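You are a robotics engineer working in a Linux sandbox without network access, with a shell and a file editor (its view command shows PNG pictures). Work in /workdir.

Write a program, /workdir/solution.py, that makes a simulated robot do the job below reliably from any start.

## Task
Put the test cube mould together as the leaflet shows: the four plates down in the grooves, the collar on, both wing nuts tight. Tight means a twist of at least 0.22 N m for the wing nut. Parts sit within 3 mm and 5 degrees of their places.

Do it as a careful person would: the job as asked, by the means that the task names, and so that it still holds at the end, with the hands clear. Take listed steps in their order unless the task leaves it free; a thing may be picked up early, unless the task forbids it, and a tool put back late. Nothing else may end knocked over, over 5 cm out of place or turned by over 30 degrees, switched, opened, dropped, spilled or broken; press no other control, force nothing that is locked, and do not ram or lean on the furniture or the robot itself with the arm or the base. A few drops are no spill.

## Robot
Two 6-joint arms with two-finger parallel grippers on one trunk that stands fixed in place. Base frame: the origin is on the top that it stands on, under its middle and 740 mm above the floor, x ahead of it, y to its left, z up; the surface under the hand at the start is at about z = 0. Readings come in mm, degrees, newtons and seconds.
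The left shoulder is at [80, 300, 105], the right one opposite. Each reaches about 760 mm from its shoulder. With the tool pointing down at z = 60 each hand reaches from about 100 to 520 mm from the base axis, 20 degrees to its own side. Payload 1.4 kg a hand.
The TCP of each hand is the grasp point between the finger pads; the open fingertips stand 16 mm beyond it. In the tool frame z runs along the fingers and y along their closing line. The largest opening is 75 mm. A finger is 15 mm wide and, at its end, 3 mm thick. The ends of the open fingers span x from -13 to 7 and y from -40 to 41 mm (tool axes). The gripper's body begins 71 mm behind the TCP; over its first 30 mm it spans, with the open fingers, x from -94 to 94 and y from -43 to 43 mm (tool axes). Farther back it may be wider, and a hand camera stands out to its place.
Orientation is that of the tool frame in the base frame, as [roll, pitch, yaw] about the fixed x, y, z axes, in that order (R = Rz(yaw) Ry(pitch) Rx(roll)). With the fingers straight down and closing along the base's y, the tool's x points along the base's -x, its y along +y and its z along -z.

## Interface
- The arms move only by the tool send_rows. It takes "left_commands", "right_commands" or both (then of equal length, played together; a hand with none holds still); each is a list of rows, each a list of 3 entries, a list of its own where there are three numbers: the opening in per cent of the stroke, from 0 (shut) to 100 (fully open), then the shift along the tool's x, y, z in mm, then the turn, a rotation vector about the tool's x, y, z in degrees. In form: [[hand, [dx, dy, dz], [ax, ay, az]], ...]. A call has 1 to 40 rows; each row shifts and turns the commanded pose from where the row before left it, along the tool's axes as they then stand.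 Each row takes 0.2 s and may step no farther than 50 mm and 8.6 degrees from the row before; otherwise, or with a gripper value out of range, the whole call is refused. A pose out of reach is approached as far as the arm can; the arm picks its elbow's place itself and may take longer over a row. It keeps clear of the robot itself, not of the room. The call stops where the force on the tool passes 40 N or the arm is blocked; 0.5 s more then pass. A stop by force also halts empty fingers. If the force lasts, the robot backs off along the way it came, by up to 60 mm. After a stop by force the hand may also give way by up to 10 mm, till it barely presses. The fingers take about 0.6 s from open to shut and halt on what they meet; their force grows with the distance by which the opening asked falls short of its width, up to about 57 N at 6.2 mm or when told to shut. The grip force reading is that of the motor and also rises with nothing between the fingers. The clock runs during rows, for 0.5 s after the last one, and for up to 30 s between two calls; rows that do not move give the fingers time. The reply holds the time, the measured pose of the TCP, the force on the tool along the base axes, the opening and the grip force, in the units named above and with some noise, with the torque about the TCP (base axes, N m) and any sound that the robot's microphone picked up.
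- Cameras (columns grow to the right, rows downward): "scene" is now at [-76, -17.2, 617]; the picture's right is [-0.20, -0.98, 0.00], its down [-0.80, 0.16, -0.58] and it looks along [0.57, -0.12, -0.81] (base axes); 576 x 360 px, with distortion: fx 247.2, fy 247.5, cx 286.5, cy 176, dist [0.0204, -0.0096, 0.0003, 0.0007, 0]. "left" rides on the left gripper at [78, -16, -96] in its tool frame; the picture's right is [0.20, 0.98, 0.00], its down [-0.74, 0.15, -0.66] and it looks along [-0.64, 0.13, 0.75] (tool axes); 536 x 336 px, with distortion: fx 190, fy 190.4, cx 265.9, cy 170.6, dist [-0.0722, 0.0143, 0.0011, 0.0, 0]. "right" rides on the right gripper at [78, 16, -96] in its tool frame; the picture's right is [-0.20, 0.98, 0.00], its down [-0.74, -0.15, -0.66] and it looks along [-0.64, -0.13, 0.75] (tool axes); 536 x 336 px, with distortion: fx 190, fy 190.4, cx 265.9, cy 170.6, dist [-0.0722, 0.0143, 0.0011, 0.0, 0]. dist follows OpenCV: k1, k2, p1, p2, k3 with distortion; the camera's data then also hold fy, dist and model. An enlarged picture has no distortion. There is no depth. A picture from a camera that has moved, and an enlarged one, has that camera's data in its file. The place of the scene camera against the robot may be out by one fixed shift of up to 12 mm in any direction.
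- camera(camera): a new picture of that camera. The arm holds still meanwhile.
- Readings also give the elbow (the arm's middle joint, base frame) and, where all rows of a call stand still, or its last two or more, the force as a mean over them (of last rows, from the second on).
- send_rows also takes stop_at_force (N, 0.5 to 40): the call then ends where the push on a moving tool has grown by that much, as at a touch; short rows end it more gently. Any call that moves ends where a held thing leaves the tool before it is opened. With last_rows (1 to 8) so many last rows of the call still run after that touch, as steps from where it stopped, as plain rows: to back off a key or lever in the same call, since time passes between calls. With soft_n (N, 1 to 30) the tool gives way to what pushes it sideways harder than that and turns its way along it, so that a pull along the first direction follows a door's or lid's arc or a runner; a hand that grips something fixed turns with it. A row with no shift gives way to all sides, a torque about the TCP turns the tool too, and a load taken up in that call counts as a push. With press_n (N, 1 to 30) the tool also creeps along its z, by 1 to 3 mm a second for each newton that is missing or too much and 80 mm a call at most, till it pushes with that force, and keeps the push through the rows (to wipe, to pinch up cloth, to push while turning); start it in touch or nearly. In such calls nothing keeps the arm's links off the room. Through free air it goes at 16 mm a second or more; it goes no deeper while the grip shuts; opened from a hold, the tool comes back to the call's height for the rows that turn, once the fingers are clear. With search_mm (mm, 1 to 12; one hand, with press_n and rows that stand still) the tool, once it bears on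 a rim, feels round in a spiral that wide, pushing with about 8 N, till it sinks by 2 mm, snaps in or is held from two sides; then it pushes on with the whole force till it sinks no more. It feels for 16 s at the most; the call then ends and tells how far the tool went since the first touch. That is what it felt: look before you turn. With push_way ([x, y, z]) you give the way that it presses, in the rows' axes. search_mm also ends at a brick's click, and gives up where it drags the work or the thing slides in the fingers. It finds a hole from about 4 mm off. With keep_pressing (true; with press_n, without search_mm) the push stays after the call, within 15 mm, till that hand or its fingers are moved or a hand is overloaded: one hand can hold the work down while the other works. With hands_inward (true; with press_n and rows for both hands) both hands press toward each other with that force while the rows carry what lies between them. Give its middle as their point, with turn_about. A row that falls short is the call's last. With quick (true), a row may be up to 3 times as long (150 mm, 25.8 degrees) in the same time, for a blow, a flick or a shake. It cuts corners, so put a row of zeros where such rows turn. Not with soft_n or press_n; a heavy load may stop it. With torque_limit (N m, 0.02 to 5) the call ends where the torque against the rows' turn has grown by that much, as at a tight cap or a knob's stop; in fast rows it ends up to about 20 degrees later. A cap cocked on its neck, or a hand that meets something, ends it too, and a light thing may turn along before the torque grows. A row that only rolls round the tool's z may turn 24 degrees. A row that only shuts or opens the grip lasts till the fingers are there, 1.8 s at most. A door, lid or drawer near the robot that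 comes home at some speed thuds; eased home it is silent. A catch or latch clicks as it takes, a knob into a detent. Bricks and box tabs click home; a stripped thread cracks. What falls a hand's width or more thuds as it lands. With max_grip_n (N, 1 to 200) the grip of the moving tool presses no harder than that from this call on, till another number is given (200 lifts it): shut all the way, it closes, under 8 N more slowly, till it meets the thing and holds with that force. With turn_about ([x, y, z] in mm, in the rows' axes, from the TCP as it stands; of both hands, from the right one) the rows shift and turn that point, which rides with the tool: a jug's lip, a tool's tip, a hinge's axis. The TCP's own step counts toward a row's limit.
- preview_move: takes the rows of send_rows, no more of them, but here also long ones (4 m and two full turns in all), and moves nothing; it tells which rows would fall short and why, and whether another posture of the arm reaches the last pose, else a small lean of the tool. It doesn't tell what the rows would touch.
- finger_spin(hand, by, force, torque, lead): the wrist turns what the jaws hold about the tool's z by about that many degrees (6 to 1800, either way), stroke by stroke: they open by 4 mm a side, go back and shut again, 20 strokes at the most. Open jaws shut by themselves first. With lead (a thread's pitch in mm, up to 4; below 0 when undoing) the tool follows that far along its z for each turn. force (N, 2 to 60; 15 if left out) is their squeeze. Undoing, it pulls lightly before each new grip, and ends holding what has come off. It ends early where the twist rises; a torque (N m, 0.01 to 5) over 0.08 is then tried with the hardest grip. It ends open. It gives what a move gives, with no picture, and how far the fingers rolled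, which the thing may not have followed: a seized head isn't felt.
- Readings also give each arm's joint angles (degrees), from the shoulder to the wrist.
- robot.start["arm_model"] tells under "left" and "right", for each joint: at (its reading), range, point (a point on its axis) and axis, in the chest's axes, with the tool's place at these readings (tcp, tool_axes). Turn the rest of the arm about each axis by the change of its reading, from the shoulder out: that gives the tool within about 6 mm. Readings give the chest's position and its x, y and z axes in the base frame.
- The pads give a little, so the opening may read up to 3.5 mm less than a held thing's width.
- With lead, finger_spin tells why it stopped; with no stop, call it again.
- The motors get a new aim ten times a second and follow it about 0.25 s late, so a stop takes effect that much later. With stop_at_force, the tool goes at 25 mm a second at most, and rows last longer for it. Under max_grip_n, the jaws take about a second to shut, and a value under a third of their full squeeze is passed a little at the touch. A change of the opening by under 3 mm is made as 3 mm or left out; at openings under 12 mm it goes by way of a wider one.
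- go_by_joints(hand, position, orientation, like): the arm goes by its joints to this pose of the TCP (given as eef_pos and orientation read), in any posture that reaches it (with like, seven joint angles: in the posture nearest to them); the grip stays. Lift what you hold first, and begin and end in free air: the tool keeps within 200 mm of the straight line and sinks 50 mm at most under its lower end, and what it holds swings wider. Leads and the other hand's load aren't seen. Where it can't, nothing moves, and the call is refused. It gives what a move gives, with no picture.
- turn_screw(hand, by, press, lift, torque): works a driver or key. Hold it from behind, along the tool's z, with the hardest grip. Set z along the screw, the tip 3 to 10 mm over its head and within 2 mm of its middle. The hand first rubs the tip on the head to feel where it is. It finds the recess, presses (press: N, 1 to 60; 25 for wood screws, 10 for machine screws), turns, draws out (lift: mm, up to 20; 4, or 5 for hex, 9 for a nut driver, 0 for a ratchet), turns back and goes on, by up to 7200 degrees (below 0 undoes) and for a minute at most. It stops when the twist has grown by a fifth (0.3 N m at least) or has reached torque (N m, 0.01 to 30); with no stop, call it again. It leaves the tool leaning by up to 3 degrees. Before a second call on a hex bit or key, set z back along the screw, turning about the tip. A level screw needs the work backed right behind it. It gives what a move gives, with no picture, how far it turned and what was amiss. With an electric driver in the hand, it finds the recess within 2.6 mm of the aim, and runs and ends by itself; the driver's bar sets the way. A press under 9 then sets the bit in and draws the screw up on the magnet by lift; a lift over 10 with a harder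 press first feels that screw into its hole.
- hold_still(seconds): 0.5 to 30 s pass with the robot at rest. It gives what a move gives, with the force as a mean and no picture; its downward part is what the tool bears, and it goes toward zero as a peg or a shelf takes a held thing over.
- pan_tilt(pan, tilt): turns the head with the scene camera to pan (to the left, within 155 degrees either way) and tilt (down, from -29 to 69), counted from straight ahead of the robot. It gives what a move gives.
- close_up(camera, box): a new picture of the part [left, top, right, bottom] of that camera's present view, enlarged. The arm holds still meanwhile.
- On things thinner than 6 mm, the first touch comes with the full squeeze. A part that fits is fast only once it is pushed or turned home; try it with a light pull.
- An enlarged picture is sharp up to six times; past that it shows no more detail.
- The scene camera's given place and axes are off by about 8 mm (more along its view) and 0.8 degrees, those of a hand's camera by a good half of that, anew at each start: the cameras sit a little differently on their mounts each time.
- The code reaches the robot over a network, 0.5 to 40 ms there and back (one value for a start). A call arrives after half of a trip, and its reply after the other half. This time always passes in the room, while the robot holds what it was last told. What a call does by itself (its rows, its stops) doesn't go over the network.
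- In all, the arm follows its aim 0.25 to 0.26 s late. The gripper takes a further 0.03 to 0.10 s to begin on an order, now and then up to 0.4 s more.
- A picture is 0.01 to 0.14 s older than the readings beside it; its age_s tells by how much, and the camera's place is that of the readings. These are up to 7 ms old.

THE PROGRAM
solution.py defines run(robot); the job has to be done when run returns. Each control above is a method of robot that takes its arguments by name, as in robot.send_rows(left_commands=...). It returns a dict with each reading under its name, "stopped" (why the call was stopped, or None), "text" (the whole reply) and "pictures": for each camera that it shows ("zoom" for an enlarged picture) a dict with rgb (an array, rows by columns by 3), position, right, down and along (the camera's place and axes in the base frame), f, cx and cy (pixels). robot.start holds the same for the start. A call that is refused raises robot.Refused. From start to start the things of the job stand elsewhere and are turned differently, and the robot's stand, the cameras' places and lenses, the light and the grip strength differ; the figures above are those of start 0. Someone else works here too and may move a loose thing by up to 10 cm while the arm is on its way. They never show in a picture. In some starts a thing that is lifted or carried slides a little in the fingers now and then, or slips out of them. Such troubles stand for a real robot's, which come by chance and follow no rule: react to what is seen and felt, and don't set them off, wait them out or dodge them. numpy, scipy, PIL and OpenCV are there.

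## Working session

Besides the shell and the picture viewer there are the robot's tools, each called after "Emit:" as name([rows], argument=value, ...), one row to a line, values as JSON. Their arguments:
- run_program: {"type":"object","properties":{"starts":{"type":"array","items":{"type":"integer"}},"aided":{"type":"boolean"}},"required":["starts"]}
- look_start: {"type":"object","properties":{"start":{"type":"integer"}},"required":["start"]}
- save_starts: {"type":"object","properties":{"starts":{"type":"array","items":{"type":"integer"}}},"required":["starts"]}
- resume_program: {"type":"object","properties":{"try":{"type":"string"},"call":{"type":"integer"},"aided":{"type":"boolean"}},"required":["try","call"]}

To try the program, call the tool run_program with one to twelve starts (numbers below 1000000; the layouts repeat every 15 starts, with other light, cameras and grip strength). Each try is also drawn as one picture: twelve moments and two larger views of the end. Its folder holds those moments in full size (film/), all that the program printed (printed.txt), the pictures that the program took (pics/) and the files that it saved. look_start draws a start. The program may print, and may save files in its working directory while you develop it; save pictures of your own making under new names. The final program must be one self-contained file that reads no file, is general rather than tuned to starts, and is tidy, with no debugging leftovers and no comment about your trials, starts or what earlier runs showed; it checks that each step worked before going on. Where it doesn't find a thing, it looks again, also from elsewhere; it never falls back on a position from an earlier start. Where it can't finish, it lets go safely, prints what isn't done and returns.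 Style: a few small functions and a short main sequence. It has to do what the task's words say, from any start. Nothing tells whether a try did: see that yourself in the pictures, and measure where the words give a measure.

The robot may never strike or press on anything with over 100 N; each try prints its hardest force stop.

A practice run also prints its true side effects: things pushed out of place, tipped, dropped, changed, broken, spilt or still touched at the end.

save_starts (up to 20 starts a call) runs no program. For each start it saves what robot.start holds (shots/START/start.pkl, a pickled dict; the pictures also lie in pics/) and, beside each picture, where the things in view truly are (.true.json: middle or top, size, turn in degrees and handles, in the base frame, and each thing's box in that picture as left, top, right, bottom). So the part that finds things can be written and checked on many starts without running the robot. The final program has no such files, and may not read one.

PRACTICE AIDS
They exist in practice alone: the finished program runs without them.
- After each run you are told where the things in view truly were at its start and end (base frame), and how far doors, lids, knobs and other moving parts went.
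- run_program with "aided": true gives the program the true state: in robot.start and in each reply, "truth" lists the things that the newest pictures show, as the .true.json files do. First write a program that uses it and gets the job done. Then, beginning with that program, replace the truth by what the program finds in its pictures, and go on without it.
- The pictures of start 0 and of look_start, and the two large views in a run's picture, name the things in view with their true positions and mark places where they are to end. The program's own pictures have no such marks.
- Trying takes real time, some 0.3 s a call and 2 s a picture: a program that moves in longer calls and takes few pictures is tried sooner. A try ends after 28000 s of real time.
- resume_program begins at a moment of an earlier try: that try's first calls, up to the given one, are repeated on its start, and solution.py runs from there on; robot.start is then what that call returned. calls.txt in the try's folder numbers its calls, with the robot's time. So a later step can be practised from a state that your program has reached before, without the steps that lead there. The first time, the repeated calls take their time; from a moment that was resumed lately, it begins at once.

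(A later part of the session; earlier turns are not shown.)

```bash
cd /workdir && ls -la . src exp runs
```

```text
.:
total 56
drwxr-xr-x  9 agent agent 4096 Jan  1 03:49 .
drwxr-xr-x 22 root  root  4096 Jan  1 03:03 ..
-rw-r--r--  1 agent agent  595 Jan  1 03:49 dev.py
drwxr-xr-x  2 agent agent 4096 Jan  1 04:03 exp
-rw-r--r--  1 agent agent  546 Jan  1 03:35 mont.py
drwxr-xr-x  2 agent agent 4096 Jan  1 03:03 pics
drwxr-xr-x 18 agent agent 4096 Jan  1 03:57 runs
drwxr-xr-x 37 agent agent 4096 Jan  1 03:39 shots
-rw-r--r--  1 agent agent 5226 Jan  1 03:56 solution.py
drwxr-xr-x  2 agent agent 4096 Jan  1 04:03 src
drwxr-xr-x  3 agent agent 4096 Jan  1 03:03 start0
drwxr-xr-x  2 agent agent 4096 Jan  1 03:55 tmp

exp:
total 56
drwxr-xr-x 2 agent agent 4096 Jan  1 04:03 .
drwxr-xr-x 9 agent agent 4096 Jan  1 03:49 ..
-rw-r--r-- 1 agent agent 2836 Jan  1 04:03 d1.py
-rw-r--r-- 1 agent agent 1605 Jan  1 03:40 e1.py
-rw-r--r-- 1 agent agent 2334 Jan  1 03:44 e2.py
-rw-r--r-- 1 agent agent  914 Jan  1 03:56 e3.py
-rw-r--r-- 1 agent agent  670 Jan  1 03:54 f1.py
-rw-r--r-- 1 agent agent 1116 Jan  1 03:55 f2.py
-rw-r--r-- 1 agent agent 1415 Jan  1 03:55 f3.py
-rw-r--r-- 1 agent agent 1216 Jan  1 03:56 f4.py
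-rw-r--r-- 1 agent agent 2812 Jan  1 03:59 f5.py
-rw-r--r-- 1 agent agent 1802 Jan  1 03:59 f6.py
-rw-r--r-- 1 agent agent 4080 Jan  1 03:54 models0.py
-rw-r--r-- 1 agent agent 1938 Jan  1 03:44 util.py

runs:
total 72
drwxr-xr-x 18 agent agent 4096 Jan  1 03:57 .
drwxr-xr-x  9 agent agent 4096 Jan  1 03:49 ..
drwxr-xr-x  4 agent agent 4096 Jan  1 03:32 002_start0
drwxr-xr-x  3 agent agent 4096 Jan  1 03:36 003_start8
drwxr-xr-x  4 agent agent 4096 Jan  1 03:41 005_start0
drwxr-xr-x  4 agent agent 4096 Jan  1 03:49 006_start0
drwxr-xr-x  4 agent agent 4096 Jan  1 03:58 007_start1
drwxr-xr-x  4 agent agent 4096 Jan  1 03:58 007_start10
drwxr-xr-x  4 agent agent 4096 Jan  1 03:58 007_start11
drwxr-xr-x  4 agent agent 4096 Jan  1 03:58 007_start12
drwxr-xr-x  4 agent agent 4096 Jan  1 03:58 007_start13
drwxr-xr-x  4 agent agent 4096 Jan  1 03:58 007_start14
drwxr-xr-x  4 agent agent 4096 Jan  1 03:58 007_start2
drwxr-xr-x  4 agent agent 4096 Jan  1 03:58 007_start3
drwxr-xr-x  4 agent agent 4096 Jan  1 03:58 007_start5
drwxr-xr-x  4 agent agent 4096 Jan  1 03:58 007_start6
drwxr-xr-x  4 agent agent 4096 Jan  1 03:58 007_start8
drwxr-xr-x  4 agent agent 4096 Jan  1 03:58 007_start9

src:
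total 48
drwxr-xr-x 2 agent agent  4096 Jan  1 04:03 .
drwxr-xr-x 9 agent agent  4096 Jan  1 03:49 ..
-rw-r--r-- 1 agent agent  2374 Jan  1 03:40 kin0.py
-rw-r--r-- 1 agent agent  3790 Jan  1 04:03 p1_geometry.py
-rw-r--r-- 1 agent agent  6175 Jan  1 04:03 p2_shapes.py
-rw-r--r-- 1 agent agent 10183 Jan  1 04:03 p3_vision.py
-rw-r--r-- 1 agent agent  9051 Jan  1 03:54 shape0.py
```

```bash
cd /workdir && cat src/p1_geometry.py src/p2_shapes.py
```

```text
"""Puts the test cube mould together: sides, cross plates, collar, wing nuts.

The hand cameras find every part by fitting its known shape to the edges in close-ups. Each
sighting also refines the arms' calibration. Lengths are in mm, angles in degrees, and poses
are 4 x 4 matrices in the base frame unless their name says otherwise.
"""
import cv2
import numpy as np
from scipy.spatial.transform import Rotation


class Trouble(Exception):
    """A step did not work out."""


# ---------------------------------------------------------------- geometry

def pose(position=(0, 0, 0), rotation=np.eye(3)):
    T = np.eye(4)
    T[:3, :3], T[:3, 3] = rotation, position
    return T


def shift(x=0, y=0, z=0):
    return pose((x, y, z))


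def turn(x=0, y=0, z=0):
    """The pose turned by a rotation vector."""
    return pose(rotation=cv2.Rodrigues(np.radians([x, y, z], dtype=float))[0])


def rotvec(T):
    return np.degrees(Rotation.from_matrix(T[:3, :3]).as_rotvec())


def apply(T, points):
    return np.asarray(points, float) @ np.swapaxes(T[..., :3, :3], -1, -2) + (T[..., None, :3, 3] if T.ndim > 2 else T[:3, 3])


def nudge(T, step, about):
    """T shifted by step[:3] and turned by step[3:] about a point."""
    return pose(about + step[:3]) @ turn(*step[3:]) @ pose(-about) @ T


def difference(A, B, about):
    """The step with which nudge takes B to A."""
    D = A @ inv(B)
    return np.r_[apply(D, about) - about, rotvec(D)]


def unit(v):
    return v / (norm(v, axis=-1, keepdims=True) + 1e-12)


inv, norm = np.linalg.inv, np.linalg.norm


# ---------------------------------------------------------------- kinematics

MIRROR = {'left': 1, 'right': -1}
LOW = np.array([-148., -88, 2, -88, 2, -118])
HIGH = np.array([173., 118, 175, 88, 178, 118])
JOINT_AXIS = (2, 1, 1, 1, 0, 2)
JOINT_ZERO = np.array([0, 0, 90, 90, 90, 0])
JOINT_PLACE = ((0, 0, 0), (20, 0, 0), (0, 0, 264), (245, 0, 60), (0, 0, -73.9), (0, 0, 0))
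TOOL = shift(-44, 0, -166.35) @ turn(y=180)


def joint_signs(hand):
    s = MIRROR[hand]
    return np.array([-s, 1, 1, 1, s, s])


def links(hand, q):
    """The frames of the six links and of the tool, for one posture or many."""
    angles = np.radians((q - JOINT_ZERO) * joint_signs(hand))
    frames = [shift(60, 300 * MIRROR[hand], 105)]
    for j, axis in enumerate(JOINT_AXIS):
        T = np.tile(pose(JOINT_PLACE[j]), q.shape[:-1] + (1, 1))
        a, b = (axis + 1) % 3, (axis + 2) % 3
        T[..., a, a] = T[..., b, b] = np.cos(angles[..., j])
        T[..., b, a], T[..., a, b] = np.sin(angles[..., j]), -np.sin(angles[..., j])
        frames.append(frames[-1] @ T)
    return frames[1:] + [frames[-1] @ TOOL]


def forward(hand, q):
    return links(hand, q)[-1]


def inverse(hand, T):
    """The posture for one tool pose or many; NaN where it is too far off."""
    W = shift(-60, -300 * MIRROR[hand], -105) @ T @ inv(TOOL)
    swing = np.arctan2(W[..., 1, 3], W[..., 0, 3])
    c, s = np.cos(swing)[..., None], np.sin(swing)[..., None]
    ahead, across = c * W[..., 0, :] + s * W[..., 1, :], c * W[..., 1, :] - s * W[..., 0, :]
    pitch = np.arctan2(ahead[..., 2], W[..., 2, 2])
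    r, z = ahead[..., 3] - 20 + 73.9 * np.sin(pitch), W[..., 2, 3] + 73.9 * np.cos(pitch)
    upper, fore = 264, np.hypot(245, 60)
    with np.errstate(invalid='ignore'):
        bend = np.arccos((r**2 + z**2 - upper**2 - fore**2) / (2 * upper * fore))
    shoulder = np.arctan2(r, z) - np.arctan2(fore * np.sin(bend), upper + fore * np.cos(bend))
    elbow = bend - np.arctan2(245, 60)
    roll, spin = -np.arcsin(np.clip(across[..., 2], -1, 1)), np.arctan2(across[..., 0], across[..., 1])
    angles = np.stack([swing, shoulder, elbow, pitch - shoulder - elbow, roll, spin], -1)
    return np.degrees(angles) * joint_signs(hand) + JOINT_ZERO


# ---------------------------------------------------------------- shapes

def arc(x, y, r, start=0, end=345, count=24):
    a = np.radians(np.linspace(start, end, count))
    return np.c_[x + r * np.cos(a), y + r * np.sin(a)]


def level(outline, z):
    return np.c_[outline, np.full(len(outline), float(z))]


def prism(outline, bottom, top, top_outline=None):
    return np.array([level(outline, bottom), level(outline if top_outline is None else top_outline, top)])


def rectangle(x0, x1, y0, y1):
    return np.array([(x0, y0), (x1, y0), (x1, y1), (x0, y1)], float)


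def block(x0, x1, y0, y1, z0, z1):
    return prism(rectangle(x0, x1, y0, y1), z0, z1)


def both(solids, axis=0):
    """The solids and their mirror images."""
    return solids + [s * np.where(np.arange(3) == axis, -1, 1) for s in solids]


class Shape:
    """A union of convex prisms, with points spread along its edges and along the rims of its holes."""

    def __init__(self, solids, rims=(), spacing=2.):
        self.solids, self.rims = list(solids), list(rims)
        planes, edges = [], []
        for lo, hi in solids:
            lo2, hi2, middle = np.roll(lo, -1, 0), np.roll(hi, -1, 0), (lo + hi).mean(0) / 2
            at = np.r_[(lo + lo2 + hi + hi2) / 4, [lo.mean(0), hi.mean(0)]]
            n = unit(np.r_[np.cross(hi2 - lo, hi - lo2), [np.cross(lo, lo2).sum(0), np.cross(hi, hi2).sum(0)]])
            n *= np.sign(((at - middle) * n).sum(1))[:, None]
            planes.append(np.c_[n, -(n * at).sum(1)])
            walls = n[:-2]
            edges += [(lo, lo2, walls, n[-2]), (hi, hi2, walls, n[-1]), (lo, hi, walls, np.roll(walls, 1, 0))]
        for rim in rims:
            up = unit(np.cross(rim, np.roll(rim, -1, 0)).sum(0))
            edges.append((rim, np.roll(rim, -1, 0), up, up))
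        self.first = np.cumsum([0] + [len(p) for p in planes[:-1]])
        self.planes = np.concatenate(planes).astype(np.float32)
        a, b, n1, n2 = np.concatenate([np.broadcast_arrays(*e) for e in edges], 1)
        counts = np.ceil(norm(b - a, axis=1) / spacing).astype(int)
        a, b, n1, n2 = (np.repeat(v, counts, 0) for v in (a, b, n1, n2))
        P = a + (b - a) * np.concatenate([(np.arange(c) + .5) / c for c in counts])[:, None]
        sharp = ((n1 * n2).sum(1) < .75) | (n1 == n2).all(1)
        flush = self.contains(P + .2 * (n1 - n2)) != self.contains(P + .2 * (n2 - n1))
        real = ~(sharp & flush) & ~self.contains(P + .2 * (n1 + n2))
        self.points, self.tangents = P[real], unit(b - a)[real]
        self.normals, self.sharp = np.array([n1[real], n2[real]]), sharp[real]

    def heights(self, points):
        return np.float32(points) @ self.planes[:, :3].T + self.planes[:, 3]

    def contains(self, points):
        return (np.maximum.reduceat(self.heights(points), self.first, 1) < 0).any(1)

    def hides(self, points, eye, margin=-.05):
        """Which of the points the shape, grown by margin, hides from the eye (all in its own frame)."""
        near, far = self.heights(points) - margin, self.heights(eye) - margin
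        cross = near / (near - far + 1e-9)
        enter, leave = np.where(near > 0, np.where(far > 0, 2, cross), 0), np.where(far > 0, cross, 1)
        return (np.maximum.reduceat(enter, self.first, 1) < np.minimum.reduceat(leave, self.first, 1)).any(1)

    def visible(self, eye):
        """The indices of the edge points that show from the eye."""
        a, b = ((eye - self.points) * self.normals).sum(2) > 0
        k = np.flatnonzero((self.sharp & (a | b)) | (a != b))
        return k[~self.hides(self.points[k], eye)]


def joined(placed):
    """One shape out of (shape, pose) pairs."""
    return Shape([apply(T, s) for shape, T in placed for s in shape.solids],
                 [apply(T, r) for shape, T in placed for r in shape.rims])


FLOOR, WALL_TOP, COLLAR_TOP, STUD_TOP, PIN_TOP = 6, 56, 76, 87, 23
STUD_X, PIN_X, PIN_Y, GROOVES = 120, 103, 29.5, (-84, -28, 28, 84)


def base_shape():
    corners = ((1, 1), (-1, 1), (-1, -1), (1, -1))
    outline = np.concatenate([arc(129 * a, 47 * b, 8.6, 90 * k, 90 * k + 90, 5) for k, (a, b) in enumerate(corners)])
    pins = both([prism(arc(PIN_X, PIN_Y, 2.7), FLOOR, PIN_TOP)], 1)
    return Shape([prism(outline, 1, FLOOR)] + both(pins + [prism(arc(STUD_X, 0, 3.7), FLOOR, STUD_TOP - .7)]))


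def side_shape():
    """Stands along x with its grooves toward +y."""
    ends = [-94] + [x + d for x in GROOVES for d in (-3.3, 3.3)] + [94]
    lands = [block(a, b, 1.5, 4.5, .4, 49.8) for a, b in zip(ends[::2], ends[1::2])]
    eye = prism(np.r_[[(93.7, -9.5)], arc(PIN_X, 0, 9.5, -90, 90, 9), [(93.7, 9.5)]], .4, 7)
    return Shape([block(-94, 94, -4.5, 1.5, .4, 49.8)] + lands + both([eye]),
                 [level(arc(x, 0, 3.55), 7) for x in (-PIN_X, PIN_X)], 1.5)


def collar_shape():
    ear = prism(np.r_[[(94, -20.3)], arc(STUD_X, 0, 12.9, -68, 68, 9), [(94, 20.3)]], 12.8, 19.7)
    return Shape(both([block(-94, 94, 25, 33.8, .8, 19.7)], 1) + both([block(81.3, 94, -25, 25, .8, 19.7), ear]),
                 [level(arc(x, 0, 4.35), 19.7) for x in (-STUD_X, STUD_X)])


def nut_shape():
    """Stands on its hub with the wings along x."""
    wing = [(6.7, 1.7), (14.1, 4.7), (19.5, 13.5), (19.5, 20.6), (16, 23.7), (10.9, 22.6), (6.7, 11.5)]
    return Shape([prism(arc(0, 0, 8), 0, 10.7, arc(0, 0, 7.5))] + both([prism(wing, -1.3, 1.3)[..., [0, 2, 1]]]),
                 [level(arc(0, 0, 5.2), 10.7), level(arc(0, 0, 5.2), 0)[::-1]], .8)


def finger_solids(opening):
    """Both fingers in the tool frame, in three sections from the tips back."""
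    cuts = [level(rectangle(back, 7.1, opening / 2 + gap, opening / 2 + gap + thick), z) for z, back, gap, thick in
            ((16, -4.5, -.1, 3), (-10.9, -28.8, .75, 6.9), (-35, -50, 2.3, 15.2), (-66, -94, 3, 33))]
    return both([np.array(pair) for pair in zip(cuts, cuts[1:])], 1)


PLATE_SHAPE = Shape([block(-27.4, 27.4, -2.9, 2.9, .1, 49.9)], spacing=1)
RACK_SLOTS = [shift(x, 0, 4) @ turn(z=90) for x in (-66, -22, 22, 66)]
LEAFLET_SHAPE = Shape([prism([(-96, 0), (-93, 0), (3, 265), (0, 265)], -210, 210)[..., [2, 0, 1]]], spacing=8)
PALM = block(-94, 6, -50, 50, -100, -62)
```

```bash
cd /workdir && cat src/p3_vision.py && cat exp/d1.py && cat exp/util.py exp/e3.py dev.py
```

```text
# ---------------------------------------------------------------- vision

class View:
    """An undistorted picture, its camera's pose, and the (shape, pose) pairs of the robot that show in it."""

    def __init__(self, picture, T, own=()):
        self.rgb, self.T, self.own = picture['rgb'], T, list(own)
        self.f, self.centre = picture['f'], np.array([picture['cx'], picture['cy']])
        self.size = np.array(self.rgb.shape[1::-1])
        log = np.log(cv2.GaussianBlur(np.float32(self.rgb), (0, 0), .7) + 15)
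        self.tone = log @ np.float32([[.3, 1.2, -.9], [.4, 0, 1.8], [.3, -1.2, -.9]])  # light, warm, green

    def project(self, points):
        X = (points - self.T[:3, 3]) @ self.T[:3, :3]
        return X[..., :2] / np.maximum(X[..., 2:], 1) * self.f + self.centre

    def frames(self, pixels):
        return ((pixels > 3) & (pixels < self.size - 4)).all(-1)

    def sample(self, image, pixels, border=cv2.BORDER_REPLICATE):
        return cv2.remap(image, np.float32(pixels), None, cv2.INTER_LINEAR, borderMode=border)

    def cover(self, placed, grow=0):
        """The mask of the pixels that (shape, pose) pairs cover."""
        mask = np.zeros(self.rgb.shape[:2], np.uint8)
        for solid in (apply(T, s.reshape(-1, 3)) for shape, T in placed for s in shape.solids):
            ahead = solid[(solid - self.T[:3, 3]) @ self.T[:3, 2] > 5]
            if len(ahead) > 2:
                cv2.fillConvexPoly(mask, cv2.convexHull(np.int32(self.project(ahead).clip(-9e3, 9e3))), 1)
        return cv2.dilate(mask, np.ones((2 * grow + 1,) * 2, np.uint8)) > 0


def unhidden(points, eye, placed):
    shows = np.ones(len(points), bool)
    for shape, T in placed:
        shows[shows] = ~shape.hides(apply(inv(T), points[shows]), apply(inv(T), eye), .8)
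    return shows


def seen_edges(view, shape, T, others):
    """The indices of the shape's edge points that show in the view."""
    k = shape.visible(apply(inv(T), view.T[:3, 3]))
    k = k[view.frames(view.project(apply(T, shape.points[k])))]
    return k[unhidden(apply(T, shape.points[k]), view.T[:3, 3], view.own + others)]


def edge_pixels(view, shape, T, k):
    """Edge points in space and in the picture, and the edges' normals in the picture."""
    points = apply(T, shape.points[k])
    pixels = view.project(points)
    along = unit(view.project(points + .5 * shape.tangents[k] @ T[:3, :3].T) - pixels)
    return points, pixels, along[:, ::-1] * (1, -1)


def edge_offsets(view, pixels, normals, reach):
    """How far along each normal the likeliest edge of the picture lies, and how clear it is (0 to 1)."""
    steps = np.arange(-int(2 * reach) - 4, int(2 * reach) + 5)
    lines = pixels[:, None] + steps[:, None] * normals[:, None]
    along = normals[:, None, ::-1] * (1, -1)
    profile = np.mean([view.sample(view.tone, lines + a * along) for a in (-3, -1.5, 0, 1.5, 3)], 0)
    slope = norm(profile[:, 2:] - profile[:, :-2], axis=2)
    before, peak, after = slope[:, :-2], slope[:, 1:-1], slope[:, 2:]
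    at = steps[2:-2] + np.clip((before - after) / (2 * (before - 2 * peak + after) - 1e-9), -.5, .5)
    clear = peak**2 / (peak**2 + .12**2) * ((peak >= before) & (peak > after))
    best = np.arange(len(pixels)), (clear * np.sqrt(peak) * np.exp(-.5 * (at / reach)**2)).argmax(1)
    return at[best], clear[best]


class Fit:
    """A shape's pose, moved from a start till its edges lie on those of the views.

    The pose is drawn toward guess, whose covariance is spread (a step as in nudge, about the
    point about). score is the share of the edges that were found.
    """

    def __init__(self, views, shape, others, start, guess, spread, about, reaches=(8, 6, 4, 3, 2, 1.5, 1.5)):
        self.T, self.score, prior = start, 0., inv(spread)
        for i, reach in enumerate(reaches):
            if i % 2 == 0:
                shown = [(v, k) for v in views for k in [seen_edges(v, shape, self.T, others)] if len(k) > 5]
            if not shown:
                return
            drift = difference(self.T, guess, about)
            J, offsets, clear = map(np.concatenate, zip(*(self.measure(v, shape, k, about + drift[:3], reach) for v, k in shown)))
            step = np.zeros(6)
            for scale in (reach, .6 * reach, .5 * reach):
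                weights = clear / (1 + ((offsets - J @ step) / scale)**2)**2 / (5 * reach**2)
                self.information = J.T @ (J * weights[:, None])
                step = np.linalg.solve(self.information + prior, J.T @ (weights * offsets) - prior @ drift)
            self.T = nudge(self.T, step, about + drift[:3])
        self.drift = drift + step
        self.surprise = self.drift @ prior @ self.drift
        self.score = float((clear * np.exp(-.5 * ((offsets - J @ step) / 1.3)**2)).mean())

    def measure(self, view, shape, k, about, reach):
        points, pixels, normals = edge_pixels(view, shape, self.T, k)
        X = (points - view.T[:3, 3]) @ view.T[:3, :3]
        gain = np.c_[normals, -(normals * X[:, :2]).sum(1) / X[:, 2]] * (view.f / X[:, 2:]) @ view.T[:3, :3].T
        return (np.c_[gain, np.radians(np.cross(points - about, gain))], *edge_offsets(view, pixels, normals, reach))


def edge_maps(view, blur):
    """How near each pixel is to an edge of the picture, for eight directions."""
    gx, gy = (cv2.Sobel(view.tone, cv2.CV_32F, *d, scale=.25) for d in ((1, 0), (0, 1)))
    xx, yy, xy = (cv2.GaussianBlur((a * b).sum(2), (0, 0), 1) for a, b in ((gx, gx), (gy, gy), (gx, gy)))
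    power, angle = np.hypot(xx - yy, 2 * xy), np.arctan2(2 * xy, xx - yy)
    ways = (power / (power + .01) * np.maximum(np.cos(angle - k * np.pi / 4), 0)**2 for k in range(8))
    return np.array([cv2.GaussianBlur(cv2.dilate(w, np.ones((blur + 1,) * 2)), (0, 0), blur / 2) for w in ways])


def slide(view, shape, others, starts, reach, axes=np.eye(3)[:2], keep=4, blur=4):
    """Slides each start pose up to reach along two axes; gives those that then lie best on the picture's edges."""
    maps, found = edge_maps(view, blur), []
    for T in starts:
        k = seen_edges(view, shape, T, others)
        if len(k) < 10:
            continue
        points, _, normals = edge_pixels(view, shape, T, k[::len(k) // 150 + 1])
        way = np.round(np.arctan2(normals[:, 1], normals[:, 0]) * 8 / np.pi).astype(int) % 8
        step = max(.7 * blur * norm(points.mean(0) - view.T[:3, 3]) / view.f, reach / 20)
        ticks = np.arange(-int(reach / step), int(reach / step) + 1) * step
        shifts = np.stack(np.meshgrid(ticks, ticks), -1).reshape(-1, 2) @ axes
        pixels = view.project(points + shifts[:, None])
        u, v = np.clip(np.round(pixels), 0, view.size - 1).astype(int).transpose(2, 0, 1)
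        scores = np.where(view.frames(pixels), maps[way, v, u], .15).mean(1)
        found.append((scores.max(), pose(shifts[scores.argmax()]) @ T))
    return [T for _, T in sorted(found, key=lambda f: -f[0])[:keep]]


def colours(view):
    """How much each pixel looks like each material (0 to 1), judged against the wood of the bench."""
    light, warm, green = np.moveaxis(view.tone, 2, 0)
    woody = (warm > .4) & (warm < 1.2) & (np.abs(green) < .25) & (light > 4)
    wood = np.median(view.tone[woody], 0) if woody.sum() > 500 else (5, .7, .05)
    light, warm, green = light - wood[0], warm - wood[1], green - wood[2]

    def ramp(value, zero, one):
        return np.clip((value - zero) / (one - zero), 0, 1)

    grey = ramp(warm, -.15, -.4) * ramp(green, .4, .25)
    return {'grey': grey, 'metal': grey * ramp(light, -.8, -.4), 'paper': ramp(warm, -.15, -.35) * ramp(light, -.1, .15),
            'green': ramp(green, .25, .5), 'brass': ramp(warm, .2, .45) * ramp(light, -.7, -.2),
            'wood': ramp(np.abs(warm), .3, .15) * ramp(np.abs(green), .25, .15) * ramp(light, -.9, -.6)}


def spot(view, image, hidden, marks, least=.3):
    """Where on the bench a pattern shows: poses and scores, the best first.

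    marks holds the points that have the colour of image, the points around that have not, and a grid size.
    """
    inside, outside, cell = marks
    pad = int(np.abs(outside[:, :2]).max() * 1.5 / cell) + 1
    ticks = np.arange(-int(620 / cell) - pad, int(620 / cell) + pad + 1) * cell
    ground = np.stack(np.meshgrid(ticks + view.T[0, 3], ticks + view.T[1, 3], [0]), -1)[:, :, 0]
    layers = []
    for points, unknown, weight in ((inside, .15, 1), (outside, .15, -1.6)):
        for z in np.unique(points[:, 2]):
            layer = view.sample(np.float32(np.where(hidden, 0, image - unknown)), view.project(ground + (0, 0, z)), cv2.BORDER_CONSTANT)
            layers.append((points[points[:, 2] == z], (layer + unknown) * np.float32(weight / len(points))))
    size = len(ticks) - 2 * pad
    yaws = np.arange(0, 360, np.clip(np.degrees(1.5 / pad), 3, 15))
    best, best_yaw = np.full((size, size), -1, np.float32), np.zeros((size, size))
    for yaw in yaws[yaws < 180] if np.allclose(inside[:, :2].mean(0), 0, atol=.5) else yaws:
        score = np.zeros((size, size), np.float32)
        for points, layer in layers:
            for u, v in np.round(apply(turn(z=yaw), points)[:, :2] / cell).astype(int) + pad:
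                score += layer[v:v + size, u:u + size]
        best_yaw[score > best], best = yaw, np.maximum(score, best)
    peaks = np.argwhere((best > least) & (best == cv2.dilate(best, np.ones((13, 13)))))
    found = [(pose(ground[v + pad, u + pad]) @ turn(z=best_yaw[v, u]), best[v, u]) for v, u in peaks]
    return sorted(found, key=lambda f: -f[1])


def grid(xs, ys, zs):
    return np.stack(np.meshgrid(xs, ys, zs), -1).reshape(-1, 3).astype(float)


def marks_of(shape, T, z, cell, gap):
    """Marks for spot from the outline that the shape has from above, taken to lie at height z."""
    points = apply(T, shape.points)
    points = grid(*(np.arange(-n, n + 1) * cell for n in (np.abs(points[:, :2]).max(0) + gap) // cell + 2), [z])
    eye = apply(inv(T), (0, 0, 1e5))
    solid, near, far = (shape.hides(apply(inv(T), points - (0, 0, 99)), eye, m) for m in (0, gap, gap + cell))
    pick = np.random.default_rng(0).permutation
    return pick(points[solid])[:80], pick(points[far & ~near])[:80], cell


from dev import *
import json,time
for f in ('p1_geometry','p2_shapes','p3_vision'): exec(open(f'/workdir/src/{f}.py').read())
np.set_printoptions(precision=2,suppress=True,linewidth=200)
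q=np.array([10,20,80,70,60,30.]); print(inverse('left',forward('left',q)),inverse('right',forward('right',np.array([q,q]))), forward('left',np.array([0.27,24.64,75.81,79.1,89.45,.85]))[:3,3])
LYING=shift(0,12,8)@turn(x=90)
RACK=joined([(PLATE_SHAPE,T) for T in RACK_SLOTS])
def slope(xs,zs): return np.array([(x,(z-265)*96/265,z) for x in xs for z in zs],float)
M={'mould base':('grey',marks_of(base_shape(),np.eye(4),6,6,8)),
 'grooved side':('metal',(grid(np.linspace(-90,90,25),[-1.5,1.5],[50]),grid(np.linspace(-90,90,19),[-12,12],[50]),3)),
 'filling collar':('green',marks_of(collar_shape(),np.eye(4),18,4,8)),
 'cross plate':('brass',marks_of(RACK,np.eye(4),54,3,8)),
 'wing nut':('metal',marks_of(nut_shape(),LYING,8,2.5,5)),
 'leaflet':('paper',(slope(np.linspace(-195,195,14),(15,90,170,250)),np.r_[slope(np.linspace(-195,195,10),(-30,290)),slope((-235,235),(15,90,170,250))],10))}
def truth(s):
    th={}
    for k in (s,s+15):
      for c in ('scene','left','right'):
        for t in json.load(open(f'shots/{k}/pics/000_{c}.true.json'))['things']: th[(t['name'],tuple(t['centre']))]=t
    return list(th.values())
def arm_shapes(h,q):
    F=links(h,q)
    return [(Shape([block(-40,40,-45,45,-60,290)],spacing=99),F[1]),(Shape([block(-30,290,-45,45,-30,100)],spacing=99),F[2])]
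MAST=Shape([prism(arc(0,0,55),0,70),prism(arc(0,0,28),60,640,arc(-130,0,28))]+both([block(20,100,195,405,0,5),prism(arc(60,300,48),0,140)],1),spacing=99)
if __name__=='__main__':
  for s in (1,2,3,5,6,8,9,10,11,12,13,14):
    L=pickle.load(open(f'runs/007_start{s}/log.pkl','rb')); th=truth(s); out={n:[] for n in M}; t0=time.time()
    for l in L:
        if l['tag']!='survey': continue
        p=l['pic']; h=l['hand']; q=np.delete(np.array(l['r'][h+'_joint angles']),2); Tt=forward(h,q)
        v=View(p,pose(p['position'],np.c_[p['right'],p['down'],p['along']]),[(Shape(finger_solids(0)+[PALM],spacing=99),Tt)])
        hid=v.cover(v.own,14)|v.cover(arm_shapes(h,q)+[(MAST,np.eye(4))],3); C=colours(v)
        for n,(c,m) in M.items():
            for T,sc in spot(v,C[c],hid,m,.25)[:4]:
                pts=np.array([t['centre'][:2] for t in th if t['name']==n])
                if n=='cross plate': pts=pts.mean(0)[None]
                d=norm(pts-T[:2,3],axis=1)
                if min(norm(T[:2,3]-(60,300)),norm(T[:2,3]-(60,-300)))<700: out[n].append((d.argmin() if d.min()<60 else -1,sc))
    print(s,f'{time.time()-t0:.0f}s',' | '.join(n.split()[-1]+' '+' '.join(('x' if k<0 else 'ab'[k])+':'+','.join(f'{x*100:.0f}' for x in sorted([sc for kk,sc in o if kk==k])[::-1][:4]) for k in (0,1,-1) if any(kk==k for kk,_ in o)) for n,o in out.items()))
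LOG=[]
class Hand:
    def __init__(s, robot, h):
        s.robot, s.h, s.r = robot, h, robot.start
        s.cmd = read_pose(s.r,h); s.grip=100
        p=robot.start['pictures'][h]; s.C=inv(s.cmd)@pose(p['position'],np.c_[p['right'],p['down'],p['along']])
    def send(s, rows, **kw):
        for k in range(0,len(rows),40):
            s.r = s.robot.send_rows(**{s.h+'_commands':rows[k:k+40]}, **kw)
            if s.r['stopped']: print('STOP', s.r['stopped'])
    def joints(s, q):
        q0=ik(s.h,s.cmd); n=int(np.abs(q-q0).max()/3.5)+1; rows=[]
        for k in range(1,n+1):
            T=fk(s.h,q0+(q-q0)*k/n); rows+=rows_between(s.cmd,T,s.grip,45,8); s.cmd=T
        s.send(rows+[[s.grip,[0,0,0],[0,0,0]]]*3)
    def go(s,T):
        q=ik(s.h,T)
        if q is None or (q<LOW).any() or (q>HIGH).any(): print('unreachable',T[:3,3],q); return False
        s.joints(q); return True
    def zoom(s, P, tag, margin=12, cam=None):
        if cam=='scene':
            p=s.robot.start['pictures']['scene']; K=pose(p['position'],np.c_[p['right'],p['down'],p['along']]); f,cx,cy,k1,W,H=p['f'],p['cx'],p['cy'],.02,576,360
        else: K=read_pose(s.r,s.h)@s.C; f,cx,cy,k1,W,H=190,265.9,170.6,-.06,536,336
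        X=(np.array(P,float)-K[:3,3])@K[:3,:3]; u=X[:,:2]/np.maximum(X[:,2:],1); r2=np.minimum((u**2).sum(1,keepdims=True),3); u=u*(1+k1*r2)*f+(cx,cy)
        box=np.clip(np.r_[u.min(0)-margin,u.max(0)+margin],0,[W,H,W,H])
        if box[2]-box[0]<10 or box[3]-box[1]<10: print('not in view',tag); return
        r=s.robot.close_up(camera=cam or s.h, box=[int(b) for b in box])
        LOG.append(dict(tag=tag,hand=s.h,cam=cam or s.h,r={k:v for k,v in s.r.items() if k not in('pictures','arm_model')},pic=r['pictures']['zoom'],cmd=s.cmd))
def corners(c,size,yaw):
    return [np.array(c)+rot((0,0,yaw))@(np.array(size)/2*(a,b,d)) for a in(-1,1) for b in(-1,1) for d in(-1,1)]
def save():
    pickle.dump(LOG,open('log.pkl','wb'))
def run(robot):
    L,R=Hand(robot,'left'),Hand(robot,'right')
    def full(H,tag):
        r=robot.close_up(camera=H.h, box=[0,0,536,336])
        LOG.append(dict(tag=tag,hand=H.h,cam=H.h,r={k:v for k,v in H.r.items() if k not in('pictures','arm_model')},pic=r['pictures']['zoom'],cmd=H.cmd))
    for H in (L,R):
        q=ik(H.h,H.cmd); q[1]=-15; q[2]=85; q[3]=80; H.joints(q)
        H.joints(np.array([-27,-15,85,80,57,103.]))
    for H in (L,R):
        for g in (100,55,20):
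            H.grip=g; H.send([[g,[0,0,0],[0,0,0]]]*5)
            T=read_pose(H.r,H.h); w=g*.75/2+8
            H.zoom([T[:3,:3]@p+T[:3,3] for p in corners((-5,0,2),(24,2*w,30),0)],'finger',6)
        H.grip=0
        for j in (-27,35,-85):
            H.joints(np.array([j,-15,85,80,57,103.])); full(H,'survey')
        H.joints(np.array([-40,-15,85,80,57,103.]))
    LOG.append(dict(tag='C',C={'left':L.C,'right':R.C}))
    save()
import numpy as np, cv2, pickle
def sheet(ims,out='/workdir/tmp/a.png',cols=3,scale=1.0,labels=None):
    ims=[cv2.resize(i,None,fx=scale,fy=scale,interpolation=cv2.INTER_AREA if scale<1 else cv2.INTER_CUBIC) for i in ims]
    h=max(i.shape[0] for i in ims); w=max(i.shape[1] for i in ims); rows=(len(ims)+cols-1)//cols
    M=np.zeros((h*rows,w*cols,3),np.uint8)
    for k,i in enumerate(ims):
        i=i.copy()
        if labels: cv2.putText(i,str(labels[k]),(4,14),0,0.5,(255,255,0),1)
        M[k//cols*h:k//cols*h+i.shape[0],k%cols*w:k%cols*w+i.shape[1]]=i
    cv2.imwrite(out,M[:,:,::-1])
```

View /workdir/start0/pics/000_scene.png

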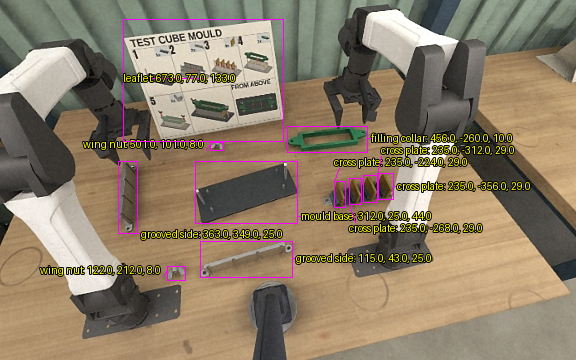

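```bash
cd /workdir && cat exp/f5.py && cat start0/pics/000_scene.json | head -40 && ls runs/006_start0 runs/007_start1 && cat shots/0/pics/000_scene.true.json | python3 -c "
import json,sys
d=json.load(sys.stdin)
for t in d['things']: print(t)
print({k:v for k,v in d.items() if k!='things'})"
```

```text
from dev import *
for f in ('src/kin0.py','src/shape0.py','exp/models0.py'): exec(open('/workdir/'+f).read())
def jaws(p,w,like=None):
    b0,t0,g0, z1,b1,t1,g1, b2,t2,g2, f1,f2,c=p
    def lv(z,x0,x1,t,g): return np.array([(x0,g+w/2,z),(x1,g+w/2,z),(x1,g+t+w/2,z),(x0,g+t+w/2,z)],float)
    L=[lv(16,b0,7-c,t0,g0),lv(z1,b1,f1,t1,g1),lv(-35,b2,f2,t2,g2)]
    return Shape(mirrored([np.array([a,b]) for a,b in zip(L,L[1:])],1),step=1,like=like)
p=np.array([-4,3,0,-12,-30,9,.5,-55,20,2,7,7,0.]); p0=p.copy()
groups=[]
for s in (1,2,3,5,6,8,9,10,11,12,13,14):
    L=pickle.load(open(f'runs/007_start{s}/log.pkl','rb'))
    for h in SIDE:
        vs=[]
        for l in L:
            if l['tag']=='finger' and l['hand']==h:
                v=View(l['pic']); v.T=L[-1]['C'][h]; vs.append((v,l['r'][h+'_grip_width']))
        S=jaws(p,vs[0][1])
        c=[]
        for dz in (-6,0,6): c+=search(vs[0][0],S,[pose((0,0,dz))],14,blur=8)
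        T,sc=max((refine([vs[0][0]],S,t,(),(12,10,8,6,4,3,3),(8,8,8,.3,.3,.3)) for t in c),key=lambda x:x[1])
        groups.append([vs,T])
print([w for v,w in groups[0][0]])
free=list(range(12))
for reach in (8,6,5,4,3,3,2,2,2,2):
    H=np.eye(12)/3**2; b=(p0-p)[free]/3**2; sol=[]
    cache={}
    for g in groups:
        T=g[1]; Js,Ks,rs,Ws=[],[],[],[]
        for view,w in g[0]:
            key=round(w,1)
            if key not in cache:
                S=jaws(p,key); cache[key]=S,[(jaws(p+.01*np.eye(len(p))[j],key,S).points-S.points)/.01 for j in free]
            S,D=cache[key]; k=seen_edges(view,S,T)
            P,uv,t,n=edge_frame(view,S,T,k); off,st=edge_offsets(view,uv,t,n,reach)
            X=(P-view.T[:3,3])@view.T[:3,:3]
            gg=np.c_[n,-(n*X[:,:2]).sum(1)/X[:,2]]*(view.f/X[:,2:])@view.T[:3,:3].T
            Js.append(np.c_[gg,np.radians(np.cross(P-view.T[:3,3],gg))]); Ks.append(np.array([((d[k]@T[:3,:3].T)*gg).sum(1) for d in D]).T); rs.append(off); Ws.append(st**3/(1+(off/reach)**2)**2/25)
        J,K,r,W=map(np.concatenate,(Js,Ks,rs,Ws)); eye=view.T[:3,3]
        cur=np.r_[apply(T,eye)-eye,rotvec(T[:3,:3])]; pr=np.diag(1/np.array([3,3,3,.3,.3,.3])**2)
        A=np.linalg.inv(J.T@(J*W[:,None])+pr); B=J.T@(K*W[:,None]); c=J.T@(W*r)-pr@cur
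        H+=K.T@(K*W[:,None])-B.T@A@B; b+=K.T@(W*r)-B.T@A@c; sol.append((A,B,c,eye))
    dp=np.linalg.solve(H,b); p[free]+=dp
    for g,(A,B,c,eye) in zip(groups,sol): g[1]=nudge(g[1],A@(c-B@dp),eye)
print(p.round(2).tolist())
X=np.array([np.r_[g[1][:3,3],rotvec(g[1][:3,:3])] for g in groups]); print(X[::2].mean(0),X[1::2].mean(0),X.std(0))
for g in groups[:6]:
    print(g[1][:3,3],[(lambda r:(r[0][:3,3].round(1).tolist(),round(r[1],2)))(refine([v],jaws(p,w),pose(g[1][:3,3]),(),(8,6,4,3,2,2),(8,8,8,.3,.3,.3))) for v,w in g[0]])
sheet([draw(v,jaws(p,w),g[1]) for g in groups[2:4] for v,w in g[0]])
{"position": [-76.0, -17.2, 617.0], "right": [-0.2002, -0.9798, 0.0], "down": [-0.7972, 0.1629, -0.5813], "along": [0.5695, -0.1164, -0.8137], "f": 247.2, "cx": 286.5, "cy": 176.0, "fy": 247.5, "dist": [0.0204, -0.0096, 0.0003, 0.0007, 0], "model": "radial", "age_s": 0.041}runs/006_start0:
calls.txt
film
film.png
log.pkl
pics
printed.txt
solution.py

runs/007_start1:
calls.txt
film
film.png
log.pkl
pics
printed.txt
solution.py
{'name': 'mould base', 'centre': [312.0, 25.0, 44.0], 'size': [276.0, 112.0, 87.0], 'yaw': 99.0, 'tilt': 0, 'foot_top_z': [0.0, 87.0], 'box': [195, 161, 297, 223]}
{'name': 'grooved side', 'centre': [115.0, 43.0, 25.0], 'size': [225.0, 19.0, 50.0], 'yaw': -85.0, 'tilt': 0, 'foot_top_z': [0.0, 50.0], 'box': [200, 241, 292, 277]}
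{'name': 'grooved side', 'centre': [363.0, 349.0, 25.0], 'size': [225.0, 19.0, 50.0], 'yaw': 5.0, 'tilt': 0, 'foot_top_z': [0.0, 50.0], 'box': [118, 161, 137, 233]}
{'name': 'cross plate', 'centre': [235.0, -224.0, 29.0], 'size': [6.0, 55.0, 50.0], 'yaw': -90.0, 'tilt': 0, 'foot_top_z': [4.0, 54.0], 'box': [334, 181, 345, 207]}
{'name': 'cross plate', 'centre': [235.0, -268.0, 29.0], 'size': [6.0, 55.0, 50.0], 'yaw': -90.0, 'tilt': 0, 'foot_top_z': [4.0, 54.0], 'box': [349, 178, 361, 204]}
{'name': 'cross plate', 'centre': [235.0, -312.0, 29.0], 'size': [6.0, 55.0, 50.0], 'yaw': -90.0, 'tilt': 0, 'foot_top_z': [4.0, 54.0], 'box': [363, 175, 377, 202]}
{'name': 'cross plate', 'centre': [235.0, -356.0, 29.0], 'size': [6.0, 55.0, 50.0], 'yaw': -90.0, 'tilt': 0, 'foot_top_z': [4.0, 54.0], 'box': [378, 173, 393, 199]}
{'name': 'filling collar', 'centre': [456.0, -260.0, 10.0], 'size': [266.0, 68.0, 20.0], 'yaw': 87.0, 'tilt': 0, 'foot_top_z': [0.0, 20.0], 'box': [287, 126, 367, 152]}
{'name': 'wing nut', 'centre': [122.0, 212.0, 8.0], 'size': [39.0, 16.0, 24.0], 'yaw': -79.0, 'tilt': 90, 'foot_top_z': [0.0, 16.0], 'box': [167, 266, 185, 280]}
{'name': 'wing nut', 'centre': [501.0, 101.0, 8.0], 'size': [39.0, 16.0, 24.0], 'yaw': -107.0, 'tilt': 90, 'foot_top_z': [0.0, 16.0], 'box': [210, 142, 223, 150]}
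{'name': 'leaflet', 'centre': [673.0, 77.0, 133.0], 'size': [420.0, 193.0, 265.0], 'yaw': -87.0, 'tilt': 0, 'foot_top_z': [0.0, 265.0], 'box': [123, 19, 283, 141]}
{'time_s': 0.0}
```

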